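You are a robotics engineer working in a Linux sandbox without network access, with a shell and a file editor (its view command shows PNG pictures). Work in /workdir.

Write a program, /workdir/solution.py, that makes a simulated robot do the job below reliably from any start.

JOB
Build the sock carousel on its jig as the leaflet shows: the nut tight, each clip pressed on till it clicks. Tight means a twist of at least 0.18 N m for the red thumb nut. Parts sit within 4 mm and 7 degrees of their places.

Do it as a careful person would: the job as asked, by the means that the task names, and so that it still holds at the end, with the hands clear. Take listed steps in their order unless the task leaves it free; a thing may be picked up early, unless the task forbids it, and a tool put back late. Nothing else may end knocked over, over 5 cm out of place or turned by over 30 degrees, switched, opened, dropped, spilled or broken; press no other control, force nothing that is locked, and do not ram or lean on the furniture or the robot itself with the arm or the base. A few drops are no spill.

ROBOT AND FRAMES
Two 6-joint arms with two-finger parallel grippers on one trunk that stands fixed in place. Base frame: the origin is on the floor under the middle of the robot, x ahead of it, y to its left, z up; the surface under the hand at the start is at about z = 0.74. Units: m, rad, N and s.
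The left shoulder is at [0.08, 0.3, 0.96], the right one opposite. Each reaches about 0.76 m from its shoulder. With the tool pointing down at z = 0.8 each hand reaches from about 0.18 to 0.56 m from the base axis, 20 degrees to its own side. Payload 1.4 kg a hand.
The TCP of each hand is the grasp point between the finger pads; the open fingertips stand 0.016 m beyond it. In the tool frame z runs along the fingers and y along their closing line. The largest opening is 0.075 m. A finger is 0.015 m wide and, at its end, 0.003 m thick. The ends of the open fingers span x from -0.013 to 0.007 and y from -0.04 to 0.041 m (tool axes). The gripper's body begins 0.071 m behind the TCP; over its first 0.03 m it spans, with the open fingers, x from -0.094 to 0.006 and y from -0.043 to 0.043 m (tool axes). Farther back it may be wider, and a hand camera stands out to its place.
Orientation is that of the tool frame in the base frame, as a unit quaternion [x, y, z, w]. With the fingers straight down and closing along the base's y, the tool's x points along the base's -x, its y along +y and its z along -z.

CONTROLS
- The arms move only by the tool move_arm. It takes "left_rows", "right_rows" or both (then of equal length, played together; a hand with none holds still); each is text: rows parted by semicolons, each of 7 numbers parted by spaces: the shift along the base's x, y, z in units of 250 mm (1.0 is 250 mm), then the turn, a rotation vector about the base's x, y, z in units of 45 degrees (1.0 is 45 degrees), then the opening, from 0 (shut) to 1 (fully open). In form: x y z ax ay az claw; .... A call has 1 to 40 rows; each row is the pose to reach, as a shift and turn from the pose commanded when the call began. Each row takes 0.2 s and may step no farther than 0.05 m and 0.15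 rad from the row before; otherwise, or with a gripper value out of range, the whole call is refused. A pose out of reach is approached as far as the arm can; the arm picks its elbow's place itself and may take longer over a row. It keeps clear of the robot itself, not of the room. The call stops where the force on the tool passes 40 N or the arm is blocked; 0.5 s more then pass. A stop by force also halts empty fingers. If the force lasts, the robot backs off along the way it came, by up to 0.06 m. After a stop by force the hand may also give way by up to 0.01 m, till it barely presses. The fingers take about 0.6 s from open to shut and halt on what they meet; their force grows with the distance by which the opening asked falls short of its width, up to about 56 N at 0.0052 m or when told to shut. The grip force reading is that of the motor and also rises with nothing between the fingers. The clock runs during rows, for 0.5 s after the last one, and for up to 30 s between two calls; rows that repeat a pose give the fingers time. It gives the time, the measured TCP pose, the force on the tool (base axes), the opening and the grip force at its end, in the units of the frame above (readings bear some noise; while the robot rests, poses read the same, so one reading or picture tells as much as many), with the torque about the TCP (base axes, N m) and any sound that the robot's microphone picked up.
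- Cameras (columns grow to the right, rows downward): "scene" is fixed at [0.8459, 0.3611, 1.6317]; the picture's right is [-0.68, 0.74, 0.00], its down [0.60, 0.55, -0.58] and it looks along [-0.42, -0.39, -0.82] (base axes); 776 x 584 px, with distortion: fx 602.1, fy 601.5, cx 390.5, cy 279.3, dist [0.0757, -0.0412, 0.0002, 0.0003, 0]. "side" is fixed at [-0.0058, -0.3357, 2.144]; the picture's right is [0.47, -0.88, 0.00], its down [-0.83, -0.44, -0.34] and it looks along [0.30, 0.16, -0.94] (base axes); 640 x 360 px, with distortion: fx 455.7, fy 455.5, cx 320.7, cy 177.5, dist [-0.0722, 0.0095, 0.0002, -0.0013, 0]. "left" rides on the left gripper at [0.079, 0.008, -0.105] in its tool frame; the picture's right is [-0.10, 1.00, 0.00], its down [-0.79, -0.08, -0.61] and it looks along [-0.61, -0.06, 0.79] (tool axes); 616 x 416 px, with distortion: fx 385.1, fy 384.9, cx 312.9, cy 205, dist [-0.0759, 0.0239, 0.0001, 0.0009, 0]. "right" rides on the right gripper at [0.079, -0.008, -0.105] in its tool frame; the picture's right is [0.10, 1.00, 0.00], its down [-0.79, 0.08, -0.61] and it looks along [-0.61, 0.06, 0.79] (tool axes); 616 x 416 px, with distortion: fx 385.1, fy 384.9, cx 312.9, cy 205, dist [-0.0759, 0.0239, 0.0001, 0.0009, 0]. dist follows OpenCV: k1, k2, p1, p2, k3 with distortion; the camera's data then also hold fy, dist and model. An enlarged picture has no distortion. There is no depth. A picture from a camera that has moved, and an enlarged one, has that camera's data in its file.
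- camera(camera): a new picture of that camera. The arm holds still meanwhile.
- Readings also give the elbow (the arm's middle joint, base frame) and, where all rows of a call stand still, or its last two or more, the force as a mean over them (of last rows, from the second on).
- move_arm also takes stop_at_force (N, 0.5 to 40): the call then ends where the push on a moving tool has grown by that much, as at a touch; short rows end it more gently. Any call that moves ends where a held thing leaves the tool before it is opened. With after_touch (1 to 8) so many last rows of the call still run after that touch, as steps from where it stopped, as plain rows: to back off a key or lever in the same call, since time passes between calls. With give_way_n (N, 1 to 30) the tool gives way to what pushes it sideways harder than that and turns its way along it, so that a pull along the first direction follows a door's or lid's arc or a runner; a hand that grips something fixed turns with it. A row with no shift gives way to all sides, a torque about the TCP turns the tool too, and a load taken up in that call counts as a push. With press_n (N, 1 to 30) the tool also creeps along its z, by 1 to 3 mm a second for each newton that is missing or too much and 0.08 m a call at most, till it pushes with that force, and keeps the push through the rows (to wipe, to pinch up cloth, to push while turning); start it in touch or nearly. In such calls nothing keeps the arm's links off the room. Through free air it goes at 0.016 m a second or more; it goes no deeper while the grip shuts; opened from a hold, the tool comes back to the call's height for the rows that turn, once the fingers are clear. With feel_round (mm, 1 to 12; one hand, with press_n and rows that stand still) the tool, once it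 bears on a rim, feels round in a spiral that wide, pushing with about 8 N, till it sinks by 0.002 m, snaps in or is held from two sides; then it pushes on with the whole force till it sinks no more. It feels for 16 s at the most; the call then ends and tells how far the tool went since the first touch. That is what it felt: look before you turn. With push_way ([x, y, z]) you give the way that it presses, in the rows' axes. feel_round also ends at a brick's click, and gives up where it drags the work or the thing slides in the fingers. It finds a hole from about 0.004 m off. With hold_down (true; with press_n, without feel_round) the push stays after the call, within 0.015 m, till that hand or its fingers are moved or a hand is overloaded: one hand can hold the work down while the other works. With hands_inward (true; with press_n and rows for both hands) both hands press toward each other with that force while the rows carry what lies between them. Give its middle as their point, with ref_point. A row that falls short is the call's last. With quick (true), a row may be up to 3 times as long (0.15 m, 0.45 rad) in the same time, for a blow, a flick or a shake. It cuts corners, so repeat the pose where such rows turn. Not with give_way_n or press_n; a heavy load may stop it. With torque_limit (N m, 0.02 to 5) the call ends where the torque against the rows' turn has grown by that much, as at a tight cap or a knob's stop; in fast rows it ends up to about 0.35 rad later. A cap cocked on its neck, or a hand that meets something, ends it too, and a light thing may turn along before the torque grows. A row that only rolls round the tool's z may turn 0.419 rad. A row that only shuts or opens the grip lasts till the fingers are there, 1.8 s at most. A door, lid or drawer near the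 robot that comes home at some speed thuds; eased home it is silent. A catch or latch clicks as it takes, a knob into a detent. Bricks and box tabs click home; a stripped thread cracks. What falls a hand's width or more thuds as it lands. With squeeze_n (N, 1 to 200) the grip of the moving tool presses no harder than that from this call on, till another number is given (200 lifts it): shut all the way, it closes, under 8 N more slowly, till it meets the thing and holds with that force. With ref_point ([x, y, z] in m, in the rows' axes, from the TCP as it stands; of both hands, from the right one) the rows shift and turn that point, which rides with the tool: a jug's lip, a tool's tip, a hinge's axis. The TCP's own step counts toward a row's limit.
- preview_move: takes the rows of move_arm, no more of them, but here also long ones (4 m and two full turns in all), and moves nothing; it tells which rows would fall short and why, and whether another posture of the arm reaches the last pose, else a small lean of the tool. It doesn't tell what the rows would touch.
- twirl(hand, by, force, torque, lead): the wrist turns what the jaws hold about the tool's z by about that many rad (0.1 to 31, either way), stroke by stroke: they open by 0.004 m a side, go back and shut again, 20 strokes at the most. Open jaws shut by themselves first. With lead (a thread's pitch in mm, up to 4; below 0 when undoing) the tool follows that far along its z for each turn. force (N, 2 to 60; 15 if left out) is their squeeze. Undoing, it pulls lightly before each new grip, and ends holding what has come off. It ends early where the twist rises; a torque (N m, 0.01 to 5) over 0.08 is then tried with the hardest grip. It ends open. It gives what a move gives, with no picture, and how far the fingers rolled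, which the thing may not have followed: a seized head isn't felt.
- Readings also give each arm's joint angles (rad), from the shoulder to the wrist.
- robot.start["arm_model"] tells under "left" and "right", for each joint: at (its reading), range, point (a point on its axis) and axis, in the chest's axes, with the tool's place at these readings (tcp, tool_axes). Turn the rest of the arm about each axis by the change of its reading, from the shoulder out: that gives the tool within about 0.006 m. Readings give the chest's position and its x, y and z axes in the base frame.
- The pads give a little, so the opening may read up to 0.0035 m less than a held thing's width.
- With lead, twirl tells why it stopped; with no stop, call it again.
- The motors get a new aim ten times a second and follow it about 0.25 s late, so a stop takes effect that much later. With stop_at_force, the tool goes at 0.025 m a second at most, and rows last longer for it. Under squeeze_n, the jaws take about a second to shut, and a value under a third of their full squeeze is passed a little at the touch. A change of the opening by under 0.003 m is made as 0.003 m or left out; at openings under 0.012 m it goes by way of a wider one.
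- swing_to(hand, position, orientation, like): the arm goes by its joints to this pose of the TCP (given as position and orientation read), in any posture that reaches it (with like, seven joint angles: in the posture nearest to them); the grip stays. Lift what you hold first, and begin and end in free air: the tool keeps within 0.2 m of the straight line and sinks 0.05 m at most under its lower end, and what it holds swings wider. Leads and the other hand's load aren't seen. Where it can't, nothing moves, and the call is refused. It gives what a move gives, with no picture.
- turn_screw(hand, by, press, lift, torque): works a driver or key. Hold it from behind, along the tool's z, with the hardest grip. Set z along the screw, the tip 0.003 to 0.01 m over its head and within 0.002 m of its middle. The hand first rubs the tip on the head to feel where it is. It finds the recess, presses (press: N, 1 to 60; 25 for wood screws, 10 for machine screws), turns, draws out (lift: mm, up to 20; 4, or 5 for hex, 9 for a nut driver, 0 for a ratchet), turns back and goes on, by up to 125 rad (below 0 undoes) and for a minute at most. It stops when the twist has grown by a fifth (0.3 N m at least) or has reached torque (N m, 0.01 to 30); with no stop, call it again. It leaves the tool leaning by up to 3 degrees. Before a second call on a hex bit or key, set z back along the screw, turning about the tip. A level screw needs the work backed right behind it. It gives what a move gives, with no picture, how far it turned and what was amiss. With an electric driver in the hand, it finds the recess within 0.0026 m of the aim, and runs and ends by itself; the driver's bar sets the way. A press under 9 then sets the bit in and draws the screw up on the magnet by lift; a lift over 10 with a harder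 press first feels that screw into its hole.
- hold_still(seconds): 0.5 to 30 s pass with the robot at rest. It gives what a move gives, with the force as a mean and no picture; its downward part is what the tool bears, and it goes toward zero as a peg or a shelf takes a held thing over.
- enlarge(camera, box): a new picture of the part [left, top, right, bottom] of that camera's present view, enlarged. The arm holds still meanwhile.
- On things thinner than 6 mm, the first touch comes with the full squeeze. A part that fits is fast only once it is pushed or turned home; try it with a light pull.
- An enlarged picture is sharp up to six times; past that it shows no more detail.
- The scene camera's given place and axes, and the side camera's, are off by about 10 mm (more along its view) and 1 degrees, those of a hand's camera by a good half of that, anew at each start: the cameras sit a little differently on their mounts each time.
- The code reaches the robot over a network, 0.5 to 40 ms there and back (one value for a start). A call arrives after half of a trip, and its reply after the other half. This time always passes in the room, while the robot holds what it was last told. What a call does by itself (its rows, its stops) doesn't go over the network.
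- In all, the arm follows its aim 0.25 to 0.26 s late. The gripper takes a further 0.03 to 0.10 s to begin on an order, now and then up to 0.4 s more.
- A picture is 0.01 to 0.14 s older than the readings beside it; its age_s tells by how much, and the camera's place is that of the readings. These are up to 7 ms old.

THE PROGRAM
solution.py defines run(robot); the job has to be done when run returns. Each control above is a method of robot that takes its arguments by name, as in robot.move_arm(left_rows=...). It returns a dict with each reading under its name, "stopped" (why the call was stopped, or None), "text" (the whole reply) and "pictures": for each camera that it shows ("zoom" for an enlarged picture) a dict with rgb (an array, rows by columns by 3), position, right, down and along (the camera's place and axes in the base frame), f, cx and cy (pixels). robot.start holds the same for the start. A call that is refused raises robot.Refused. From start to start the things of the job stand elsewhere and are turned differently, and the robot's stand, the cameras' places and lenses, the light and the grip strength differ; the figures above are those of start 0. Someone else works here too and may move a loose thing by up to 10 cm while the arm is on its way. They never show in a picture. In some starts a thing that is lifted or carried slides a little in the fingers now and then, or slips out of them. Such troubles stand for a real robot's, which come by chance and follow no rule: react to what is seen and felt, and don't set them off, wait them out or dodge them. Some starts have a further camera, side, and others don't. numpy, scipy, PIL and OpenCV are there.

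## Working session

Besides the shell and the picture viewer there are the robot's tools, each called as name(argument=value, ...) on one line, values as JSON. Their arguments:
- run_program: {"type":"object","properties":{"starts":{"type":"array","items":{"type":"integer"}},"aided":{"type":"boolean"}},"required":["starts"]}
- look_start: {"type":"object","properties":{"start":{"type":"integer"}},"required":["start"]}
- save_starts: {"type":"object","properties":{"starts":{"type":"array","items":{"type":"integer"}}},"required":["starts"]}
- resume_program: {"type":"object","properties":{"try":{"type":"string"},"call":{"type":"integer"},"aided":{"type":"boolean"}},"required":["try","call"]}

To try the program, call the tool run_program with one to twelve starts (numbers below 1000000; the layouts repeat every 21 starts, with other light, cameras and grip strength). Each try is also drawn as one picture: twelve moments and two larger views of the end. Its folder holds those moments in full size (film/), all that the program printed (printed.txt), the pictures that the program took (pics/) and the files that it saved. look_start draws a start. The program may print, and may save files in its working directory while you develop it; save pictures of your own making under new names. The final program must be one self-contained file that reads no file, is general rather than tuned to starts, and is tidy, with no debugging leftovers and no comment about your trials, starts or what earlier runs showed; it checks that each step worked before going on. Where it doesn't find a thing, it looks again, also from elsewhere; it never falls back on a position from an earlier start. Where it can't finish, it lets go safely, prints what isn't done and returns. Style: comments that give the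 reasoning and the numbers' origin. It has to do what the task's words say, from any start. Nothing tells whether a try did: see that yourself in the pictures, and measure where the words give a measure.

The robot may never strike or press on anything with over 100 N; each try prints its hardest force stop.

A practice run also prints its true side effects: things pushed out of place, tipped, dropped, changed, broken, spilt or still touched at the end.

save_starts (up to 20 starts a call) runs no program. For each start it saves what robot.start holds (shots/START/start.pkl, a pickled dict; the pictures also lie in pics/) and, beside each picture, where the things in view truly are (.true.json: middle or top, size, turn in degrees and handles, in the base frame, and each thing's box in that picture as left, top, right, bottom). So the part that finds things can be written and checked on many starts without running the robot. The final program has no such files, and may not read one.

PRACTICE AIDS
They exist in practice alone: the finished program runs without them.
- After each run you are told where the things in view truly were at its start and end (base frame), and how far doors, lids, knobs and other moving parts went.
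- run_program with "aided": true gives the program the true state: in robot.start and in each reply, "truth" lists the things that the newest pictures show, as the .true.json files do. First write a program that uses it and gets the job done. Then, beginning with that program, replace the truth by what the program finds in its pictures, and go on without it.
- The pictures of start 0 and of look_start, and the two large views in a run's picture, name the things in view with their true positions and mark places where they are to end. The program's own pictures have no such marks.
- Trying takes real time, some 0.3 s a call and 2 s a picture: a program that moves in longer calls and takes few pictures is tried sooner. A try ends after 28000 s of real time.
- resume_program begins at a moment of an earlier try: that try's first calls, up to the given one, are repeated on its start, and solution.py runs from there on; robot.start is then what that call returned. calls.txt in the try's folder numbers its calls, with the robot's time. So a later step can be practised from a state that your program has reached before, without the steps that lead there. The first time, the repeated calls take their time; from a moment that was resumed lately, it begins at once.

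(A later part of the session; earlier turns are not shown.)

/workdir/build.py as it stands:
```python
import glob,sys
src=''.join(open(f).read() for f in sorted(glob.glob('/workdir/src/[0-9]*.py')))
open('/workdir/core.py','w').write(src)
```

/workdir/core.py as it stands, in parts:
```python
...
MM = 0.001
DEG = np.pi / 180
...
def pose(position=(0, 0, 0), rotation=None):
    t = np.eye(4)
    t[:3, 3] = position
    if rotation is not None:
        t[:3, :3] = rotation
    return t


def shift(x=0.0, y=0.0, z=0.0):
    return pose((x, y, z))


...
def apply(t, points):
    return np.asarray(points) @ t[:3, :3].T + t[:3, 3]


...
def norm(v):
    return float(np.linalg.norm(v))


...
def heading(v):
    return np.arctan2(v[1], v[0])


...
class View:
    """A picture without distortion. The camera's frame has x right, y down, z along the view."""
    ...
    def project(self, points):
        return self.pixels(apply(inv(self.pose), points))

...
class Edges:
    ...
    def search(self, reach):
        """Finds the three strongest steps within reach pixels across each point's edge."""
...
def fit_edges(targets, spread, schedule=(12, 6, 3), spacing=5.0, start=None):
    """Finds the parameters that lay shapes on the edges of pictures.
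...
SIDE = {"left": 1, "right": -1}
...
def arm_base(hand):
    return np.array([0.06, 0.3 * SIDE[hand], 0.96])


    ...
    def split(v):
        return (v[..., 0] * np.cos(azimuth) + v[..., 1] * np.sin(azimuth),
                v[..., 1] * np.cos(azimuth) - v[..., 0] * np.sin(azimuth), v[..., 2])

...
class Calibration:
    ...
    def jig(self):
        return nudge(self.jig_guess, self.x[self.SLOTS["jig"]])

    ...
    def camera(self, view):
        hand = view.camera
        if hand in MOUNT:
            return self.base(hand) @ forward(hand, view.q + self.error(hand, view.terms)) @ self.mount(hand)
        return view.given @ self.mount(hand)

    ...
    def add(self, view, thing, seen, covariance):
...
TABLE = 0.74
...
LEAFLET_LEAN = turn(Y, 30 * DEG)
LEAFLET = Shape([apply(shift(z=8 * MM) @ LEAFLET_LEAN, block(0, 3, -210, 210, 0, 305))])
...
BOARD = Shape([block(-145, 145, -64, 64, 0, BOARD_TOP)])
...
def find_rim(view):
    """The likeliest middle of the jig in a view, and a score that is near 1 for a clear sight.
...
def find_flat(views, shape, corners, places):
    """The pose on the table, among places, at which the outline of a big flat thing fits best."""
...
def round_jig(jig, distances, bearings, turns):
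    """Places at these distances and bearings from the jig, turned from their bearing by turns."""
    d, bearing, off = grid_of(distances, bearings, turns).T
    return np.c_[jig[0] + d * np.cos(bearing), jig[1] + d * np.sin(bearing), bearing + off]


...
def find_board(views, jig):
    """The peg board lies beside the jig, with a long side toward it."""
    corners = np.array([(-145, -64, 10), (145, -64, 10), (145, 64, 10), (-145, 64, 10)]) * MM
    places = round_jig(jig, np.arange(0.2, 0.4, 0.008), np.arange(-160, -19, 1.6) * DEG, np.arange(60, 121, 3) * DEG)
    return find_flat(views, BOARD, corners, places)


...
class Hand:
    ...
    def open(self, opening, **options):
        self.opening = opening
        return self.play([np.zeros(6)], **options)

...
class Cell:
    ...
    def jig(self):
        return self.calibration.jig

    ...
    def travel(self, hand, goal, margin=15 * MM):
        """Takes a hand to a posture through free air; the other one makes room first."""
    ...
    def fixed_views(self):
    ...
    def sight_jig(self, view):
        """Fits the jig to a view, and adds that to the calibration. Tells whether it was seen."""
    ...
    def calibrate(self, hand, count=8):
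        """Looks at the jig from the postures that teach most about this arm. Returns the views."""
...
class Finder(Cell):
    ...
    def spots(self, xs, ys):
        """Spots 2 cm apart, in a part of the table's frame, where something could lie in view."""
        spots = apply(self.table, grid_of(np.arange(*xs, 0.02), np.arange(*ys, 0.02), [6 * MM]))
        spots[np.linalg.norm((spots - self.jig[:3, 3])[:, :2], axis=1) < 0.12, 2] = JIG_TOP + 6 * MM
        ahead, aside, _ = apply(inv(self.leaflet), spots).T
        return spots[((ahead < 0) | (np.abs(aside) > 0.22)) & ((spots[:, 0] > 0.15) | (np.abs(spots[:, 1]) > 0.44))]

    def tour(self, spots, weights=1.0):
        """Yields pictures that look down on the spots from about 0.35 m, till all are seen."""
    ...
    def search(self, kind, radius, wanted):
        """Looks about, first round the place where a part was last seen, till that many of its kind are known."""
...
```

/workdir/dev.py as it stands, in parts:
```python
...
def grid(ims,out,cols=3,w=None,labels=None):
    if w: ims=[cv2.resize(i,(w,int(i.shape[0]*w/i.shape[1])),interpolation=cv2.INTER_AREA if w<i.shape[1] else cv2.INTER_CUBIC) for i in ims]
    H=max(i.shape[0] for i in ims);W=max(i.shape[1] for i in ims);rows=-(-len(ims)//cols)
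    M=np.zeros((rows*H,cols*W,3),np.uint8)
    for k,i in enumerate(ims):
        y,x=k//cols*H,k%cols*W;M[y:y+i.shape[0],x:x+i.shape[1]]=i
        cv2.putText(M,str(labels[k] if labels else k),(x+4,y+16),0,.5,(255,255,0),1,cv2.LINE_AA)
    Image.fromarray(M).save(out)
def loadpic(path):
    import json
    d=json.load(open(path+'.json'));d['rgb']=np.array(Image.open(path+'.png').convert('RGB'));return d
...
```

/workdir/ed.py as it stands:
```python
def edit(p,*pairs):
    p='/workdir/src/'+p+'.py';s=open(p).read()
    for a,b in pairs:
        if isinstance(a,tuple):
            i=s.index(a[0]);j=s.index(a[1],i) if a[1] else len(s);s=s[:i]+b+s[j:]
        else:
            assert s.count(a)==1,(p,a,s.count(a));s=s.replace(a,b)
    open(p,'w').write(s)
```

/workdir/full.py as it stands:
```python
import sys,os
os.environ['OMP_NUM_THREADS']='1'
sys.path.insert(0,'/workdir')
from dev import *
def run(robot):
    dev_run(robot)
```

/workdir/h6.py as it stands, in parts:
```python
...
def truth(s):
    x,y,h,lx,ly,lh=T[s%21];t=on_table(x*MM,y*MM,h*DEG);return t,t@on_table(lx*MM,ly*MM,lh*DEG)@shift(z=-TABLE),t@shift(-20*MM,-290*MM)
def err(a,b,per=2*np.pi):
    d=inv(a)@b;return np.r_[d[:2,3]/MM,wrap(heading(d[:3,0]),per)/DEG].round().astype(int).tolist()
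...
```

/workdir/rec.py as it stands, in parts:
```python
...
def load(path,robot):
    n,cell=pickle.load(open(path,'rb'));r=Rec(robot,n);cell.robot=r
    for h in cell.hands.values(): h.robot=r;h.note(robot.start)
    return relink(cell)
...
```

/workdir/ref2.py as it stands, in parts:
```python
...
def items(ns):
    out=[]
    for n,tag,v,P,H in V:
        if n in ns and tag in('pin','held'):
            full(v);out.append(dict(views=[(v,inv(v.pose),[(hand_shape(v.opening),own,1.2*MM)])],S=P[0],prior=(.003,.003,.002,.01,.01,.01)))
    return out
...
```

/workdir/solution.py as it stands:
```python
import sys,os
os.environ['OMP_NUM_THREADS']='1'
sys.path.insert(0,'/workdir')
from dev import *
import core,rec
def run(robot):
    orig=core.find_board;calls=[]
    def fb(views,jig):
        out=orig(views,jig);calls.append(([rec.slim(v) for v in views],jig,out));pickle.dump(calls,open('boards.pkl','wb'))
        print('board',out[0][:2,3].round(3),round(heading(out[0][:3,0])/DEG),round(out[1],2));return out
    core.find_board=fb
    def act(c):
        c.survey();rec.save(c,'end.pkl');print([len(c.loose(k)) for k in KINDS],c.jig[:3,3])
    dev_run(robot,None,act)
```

```bash
cd /workdir; cat > /tmp/e.py <<'EOF'
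from ed import edit
edit('50_find',
('''    x, _, matched = fit_edges(targets,''','''    x, _, _ = fit_edges(targets,'''),
('''0, 0, 0, x[2]]), max(matched)''','''0, 0, 0, x[2]])'''),
(("def find_leaflet(",None),'''def find_board(views, jig):
    """The peg board lies beside the jig, with a long side toward it."""
    corners = np.array([(-145, -64, 10), (145, -64, 10), (145, 64, 10), (-145, 64, 10)]) * MM
    places = round_jig(jig, np.arange(0.2, 0.4, 0.008), np.arange(-160, -19, 1.6) * DEG, np.arange(60, 121, 3) * DEG)
    return find_flat(views, BOARD, corners, places)


def find_leaflet(views, table):
    """The leaflet stands beyond the jig, and faces the table's near edge to within 25 degrees."""
    corners = apply(shift(z=8 * MM) @ LEAFLET_LEAN, np.array([(0, -210, 0), (0, 210, 0), (0, 210, 305), (0, -210, 305)]) * MM)
    ahead = heading(table[:3, 0])
    places = round_jig(table[:3, 3], np.arange(0.17, 0.42, 0.008), ahead + np.arange(-46, 47, 2) * DEG, np.arange(-60, 61, 2) * DEG)
    return find_flat(views, LEAFLET, corners, places[np.abs(places[:, 2] - ahead) < 25 * DEG])
'''))
edit('70_cell',
('''        self.leaflet, _ = find_leaflet(fixed, middle)
''','''        self.place_board(fixed)
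        self.leaflet = find_leaflet(fixed, self.table)

    def place_board(self, views):
        """The board lies square to the table, and so tells how that is turned. The table's frame has its origin under the jig."""
        self.board = find_board(views, self.jig[:3, 3])
        self.table = pose((*self.jig[:2, 3], TABLE), self.board[:3, :3])
'''),
('''        """Looks at the jig from the postures that teach most about this arm. Returns the views."""''','''        """Looks at the jig from the postures that teach most about this arm."""'''),
('''        seen, own, taken = 0, 0, []
''','''        seen = own = 0
'''),
('''            taken.append(view)
''',''),
('''        return taken
''',''))
edit('75_parts',
(("        views = []\n        for hand in sorted(self.hands.values(), key=lambda hand: norm(arm_base","        self.trace(\"fixed\""),
'''        for hand in sorted(self.hands.values(), key=lambda hand: norm(arm_base(hand.name) - self.jig[:3, 3])):
            self.calibrate(hand)
            self.travel(hand, self.PARKED)
        fixed = self.fixed_views()
        for view in fixed:
            self.sight_jig(view)
        self.place_board(fixed)
        self.leaflet = find_leaflet(fixed, self.table)
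        views = list(self.tour(self.spots((-0.23, 0.32), (-0.48, 0.57))))
        self.place_board(fixed + views)
'''),
(("    def place_board(","    def search("),""))
EOF
PYTHONPATH=. python /tmp/e.py && python build.py && sed -n '/    def survey/,/    def search/p' core.py; sed -n '/^def find_flat/,/^# ----/p' core.py; cat > h9.py <<'EOF'
from h6 import *
for s in range(int(sys.argv[1]),1068,2):
    st=pickle.load(open(f'shots/{s}/start.pkl','rb'));V={n:View(p,n) for n,p in st['pictures'].items()}
    t,L,B=truth(s);out=[]
    for names in (['scene','side'],['scene']):
        fixed=[V[n] for n in names]
        m,sc=max((find_rim(v) for v in fixed+[V['left'],V['right']]),key=lambda f:f[1])
        b=find_board(fixed,m);l=find_leaflet(fixed,pose((*m[:2],TABLE),b[:3,:3]))
        el,eb=err(L,l),err(B,b)
        bad=norm(el[:2])>45 or abs(el[2])>8 or norm(eb[:2])>40 or abs(eb[2])>5
        out.append(f"L {el} B {eb}{' BAD' if bad else ''}")
    print(s,s%21,' | '.join(out),flush=True)
EOF
(OMP_NUM_THREADS=1 python h9.py 1008 > o1.txt &  OMP_NUM_THREADS=1 python h9.py 1009 > o2.txt; wait); cat o1.txt o2.txt | wc -l;cat o1.txt o2.txt | sort -k2,2n | tr -d ',' | grep BAD
```

```text
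    def survey(self):
        """Calibrates both arms on the jig, and finds all that lies round it."""
        self.locate_jig()
        for hand in sorted(self.hands.values(), key=lambda hand: norm(arm_base(hand.name) - self.jig[:3, 3])):
            self.calibrate(hand)
            self.travel(hand, self.PARKED)
        fixed = self.fixed_views()
        for view in fixed:
            self.sight_jig(view)
        self.place_board(fixed)
        self.leaflet = find_leaflet(fixed, self.table)
        views = list(self.tour(self.spots((-0.23, 0.32), (-0.48, 0.57))))
        self.place_board(fixed + views)
        self.trace("fixed", fixed[0], [(LEAFLET, self.leaflet), (BOARD, self.board), (RIM, self.jig)], self.jig[:3, 3] / MM, (inv(self.table) @ self.board)[:2, 3] / MM)
        while views:
            self.observe(views.pop(0))
        self.hub = self.jig

    def search(self, kind, radius, wanted):
def find_flat(views, shape, corners, places):
    """The pose on the table, among places, at which the outline of a big flat thing fits best."""
    scores = np.array([outline_scores(v, corners + TABLE * Z, places, 2.5) for v in views])
    # Other things' edges may give half an outline in many views; one view of a whole outline is to outweigh them.
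    best = (scores ** 4).sum(axis=0).argmax()
    guess, views = on_table(*places[best]), [v for v, score in zip(views, scores[:, best]) if score >= 0.4 * scores[:, best].max()]
    # Each camera's own error counts as a further shift of the thing in its view.
    targets = [(v, shape, lambda x, v=v, k=k: inv(v.pose) @ nudge(guess, np.r_[x[:2] + x[3 + 2 * k:5 + 2 * k], 0, 0, 0, x[2]]), ())
               for k, v in enumerate(views)]
    x, _, _ = fit_edges(targets, [0.01, 0.01, 0.05] + [s for v in views for s in [MM if v.camera in MOUNT else 8 * MM] * 2], (10, 6, 3))
    return nudge(guess, np.r_[x[:2], 0, 0, 0, x[2]])


def round_jig(jig, distances, bearings, turns):
    """Places at these distances and bearings from the jig, turned from their bearing by turns."""
    d, bearing, off = grid_of(distances, bearings, turns).T
    return np.c_[jig[0] + d * np.cos(bearing), jig[1] + d * np.sin(bearing), bearing + off]


def find_board(views, jig):
    """The peg board lies beside the jig, with a long side toward it."""
    corners = np.array([(-145, -64, 10), (145, -64, 10), (145, 64, 10), (-145, 64, 10)]) * MM
    places = round_jig(jig, np.arange(0.2, 0.4, 0.008), np.arange(-160, -19, 1.6) * DEG, np.arange(60, 121, 3) * DEG)
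    return find_flat(views, BOARD, corners, places)


def find_leaflet(views, table):
    """The leaflet stands beyond the jig, and faces the table's near edge to within 25 degrees."""
    corners = apply(shift(z=8 * MM) @ LEAFLET_LEAN, np.array([(0, -210, 0), (0, 210, 0), (0, 210, 305), (0, -210, 305)]) * MM)
    ahead = heading(table[:3, 0])
    places = round_jig(table[:3, 3], np.arange(0.17, 0.42, 0.008), ahead + np.arange(-46, 47, 2) * DEG, np.arange(-60, 61, 2) * DEG)
    return find_flat(views, LEAFLET, corners, places[np.abs(places[:, 2] - ahead) < 25 * DEG])


# ---------------------------------------------------------------- keeping clear
60
1030 1 L [0 21 0] B [-29 -2 1] | L [-43 -27 -2] B [-27 -2 0] BAD
1040 11 L [-23 26 1] B [-5 15 0] | L [-22 25 1] B [-3 45 4] BAD
1062 12 L [-20 48 2] B [-8 -3 1] BAD | L [-27 51 0] B [-16 48 1] BAD
1065 15 L [-2 23 0] B [40 8 -1] BAD | L [29 2 -2] B [40 8 -1] BAD
1049 20 L [36 -34 4] B [6 1 -1] BAD | L [38 -32 4] B [10 -6 -2] BAD
```

```bash
cd /workdir; cat > ends.py <<'EOF'
# python ends.py RUN: the end of each try, cropped round the jig
from dev import *
import glob,sys
ims=[];lab=[]
for d in sorted(glob.glob(f'runs/{sys.argv[1]}_start*')):
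    f=sorted(glob.glob(d+'/film/*'))
    f=[x for x in f if x.endswith('png') or x.endswith('jpg')]
    im=np.array(Image.open(f[int(sys.argv[2]) if len(sys.argv)>2 else -1]).convert('RGB'))
    v=View(loadpic(d+'/pics/000_scene'));m,_=max((find_rim(View(loadpic(p[:-4]))) for p in glob.glob(d+'/pics/00[0-5]_s*.png')),key=lambda f:f[1])
    u=(v.project(m+.02*Z)*im.shape[1]/v.size[0]).astype(int);r=int(100*im.shape[1]/776)
    im=np.pad(im,((r,r),(r,r),(0,0)))[u[1]:u[1]+2*r,u[0]:u[0]+2*r];ims.append(im);lab.append(d.split('start')[1])
grid(ims,'v/a.png',4,400,lab)
EOF
ls runs/039_start67/film; grep -v -E "s (move_arm|camera|enlarge)$" runs/039_start67/calls.txt | head; OMP_NUM_THREADS=1 python ends.py 039
```

```text
00_0s.png
01_46s.png
02_76s.png
03_130s.png
04_233s.png
05_359s.png
06_493s.png
07_678s.png
08_839s.png
09_1034s.png
10_1211s.png
11_1423s.png
```

View /workdir/v/a.png

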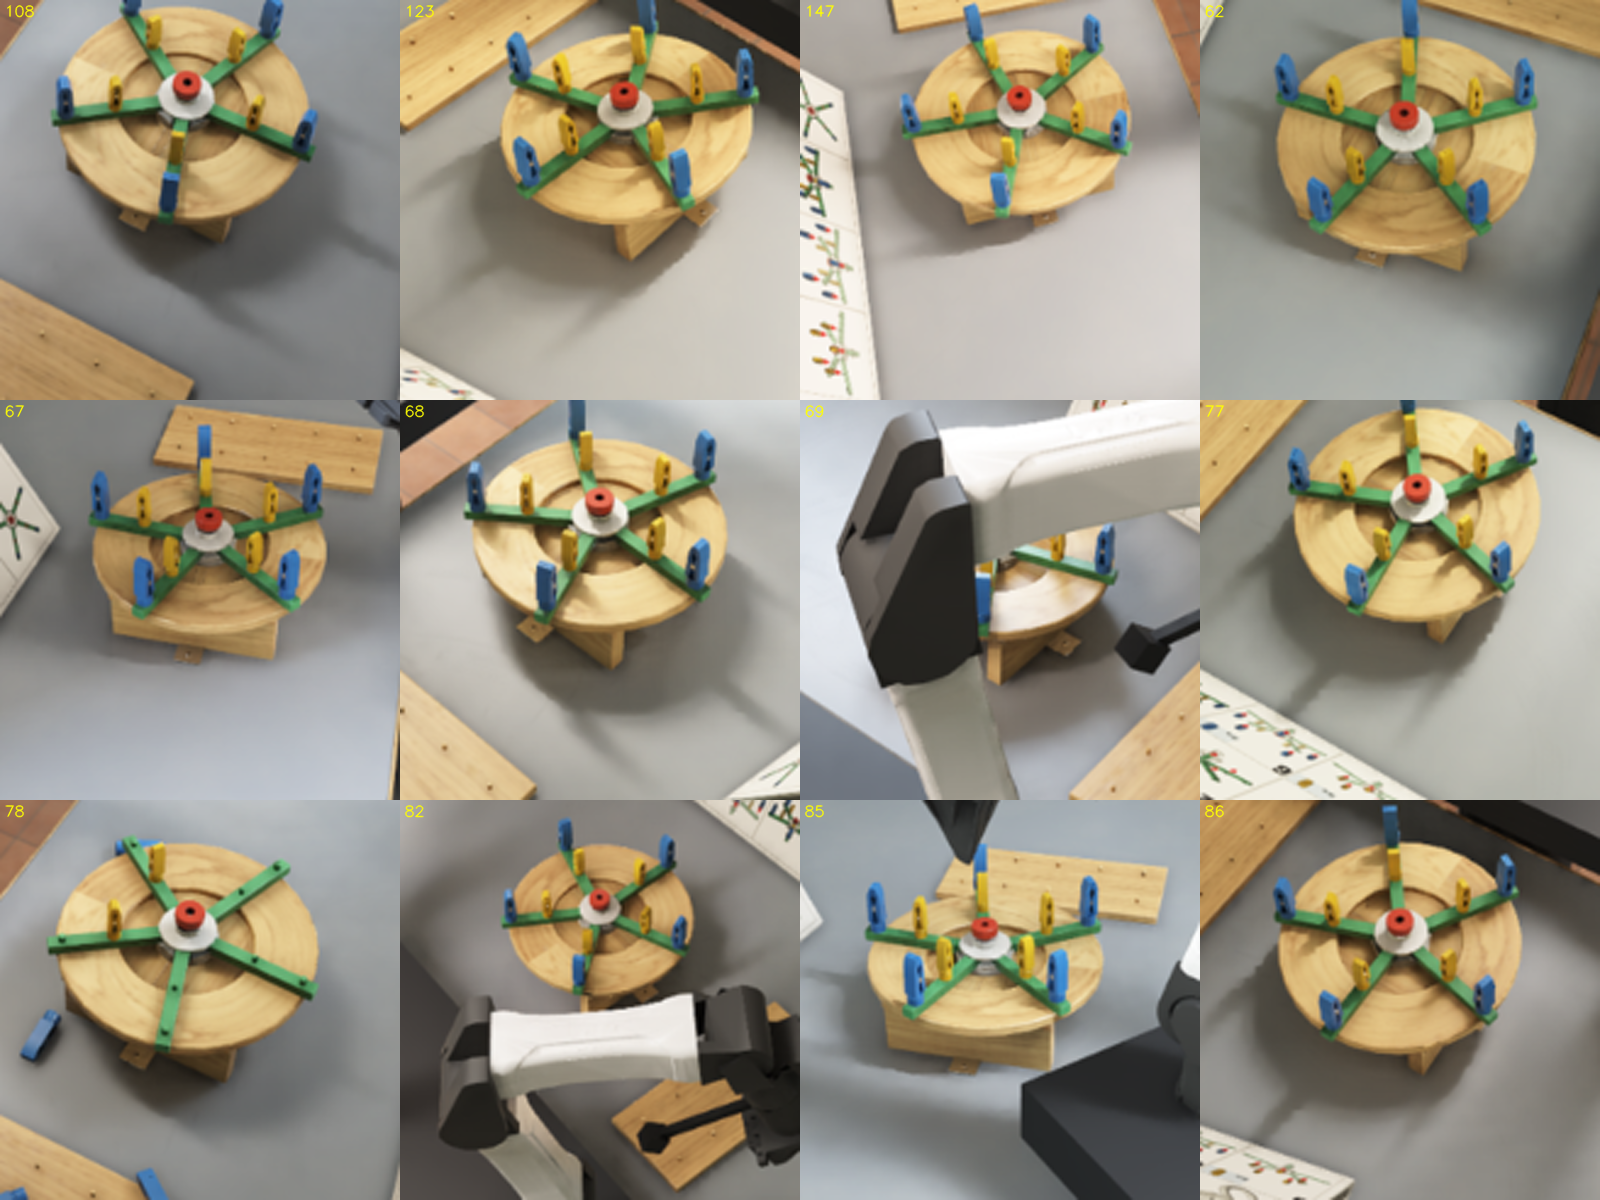

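```bash
cd /workdir; cat > /tmp/e.py <<'EOF'
from ed import edit
edit('70_cell',
(("    def fixed_views(self):","    # ------------------------------------------------------------ finding the jig"),
'''    def fixed_views(self):
        """Each fixed camera's first picture and a new one: the arms hide other things in each."""
        views = []
        for name, first in self.robot.start["pictures"].items():
            if name not in SIDE:
                views += [View(first, name), View(self.robot.camera(camera=name)["pictures"][name], name)]
        for view in views:
            view.pose = self.calibration.camera(view)
        return views

'''),
('''        """Finds the jig roughly: in the first pictures, then with the arms out of the way, then
        with the hands' cameras from several places."""
        views = [View(picture, name) for name, picture in self.robot.start["pictures"].items()]
''','''        """Finds the jig roughly: in the first pictures, then with the arms out of the way, then
        with the hands' cameras from several places. The board and the leaflet are found from there."""
        views = [View(self.robot.start["pictures"][name], name) for name in SIDE]
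'''))
edit('75_parts',
('''        for view in fixed:
            self.sight_jig(view)
''','''        for view in fixed:
            self.sight_jig(view)
        for view in fixed:
            view.pose = self.calibration.camera(view)
'''))
EOF
PYTHONPATH=. python /tmp/e.py && python build.py; cat > h10.py <<'EOF'
from h6 import *
seen=set();runs=[]
for d in sorted(glob.glob('runs/0[23]*_start*'))[::-1]:
    s=int(d.split('start')[1])
    if s not in seen and len(glob.glob(d+'/pics/0*_scene.png'))>1 and int(d[5:8])>=24: seen.add(s);runs.append((s,d))
for s,d in runs[int(sys.argv[1])::2]:
    V={n:[View(loadpic(f[:-4]),n) for f in sorted(glob.glob(f'{d}/pics/0*_{n}.png'))[:2]] for n in('scene','side')}
    t,L,B=truth(s);out=[]
    for fixed in (V['scene']+V['side'],V['scene'],[V['scene'][1],V['side'][1]]):
        m,sc=max((find_rim(v) for v in fixed),key=lambda f:f[1])
        if sc<.55: m=t[:3,3]
        b=find_board(fixed,m);l=find_leaflet(fixed,pose((*m[:2],TABLE),b[:3,:3]))
        el,eb=err(L,l),err(B,b)
        bad=norm(el[:2])>50 or abs(el[2])>8 or norm(eb[:2])>45 or abs(eb[2])>5
        out.append(f"{sc:.2f} L {el} B {eb}{' BAD' if bad else ''}")
    print(s,s%21,' | '.join(out),flush=True)
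EOF
(OMP_NUM_THREADS=1 python h10.py 0 > o1.txt &  OMP_NUM_THREADS=1 python h10.py 1 > o2.txt; wait); cat o1.txt o2.txt | wc -l;cat o1.txt o2.txt | sort -k2,2n | tr -d ',' | grep BAD
```

```text
81
85 1 0.87 L [-5 3 0] B [9 45 1] BAD | 0.61 L [-18 40 4] B [9 44 1] | 0.87 L [-3 1 1] B [-4 10 0]
47 5 0.55 L [-17 -29 0] B [-8 4 0] | 0.55 L [-15 -29 0] B [-20 -45 -2] BAD | 0.55 L [-17 -27 0] B [-8 4 0]
69 6 0.95 L [1 -12 0] B [-11 -12 0] | 0.38 L [-57 -37 -3] B [-38 -25 0] BAD | 0.95 L [-1 -13 0] B [-11 -12 0]
11 11 0.97 L [-2 -7 -1] B [-2 -2 1] | 0.55 L [38 -32 -5] B [24 -48 1] BAD | 0.97 L [-2 -7 -1] B [-2 -1 1]
13 13 0.99 L [-18 11 -4] B [-1 5 0] | 0.36 L [20 47 -4] B [30 12 0] BAD | 0.99 L [-15 13 -4] B [0 8 0]
34 13 0.97 L [32 16 -2] B [45 -24 1] BAD | 0.62 L [32 18 -2] B [45 -24 1] BAD | 0.92 L [33 19 -2] B [-3 27 0]
```

```bash
cd /workdir; cp full.py solution.py; cp -r src src_bak_041
```

```text
(no output)
```

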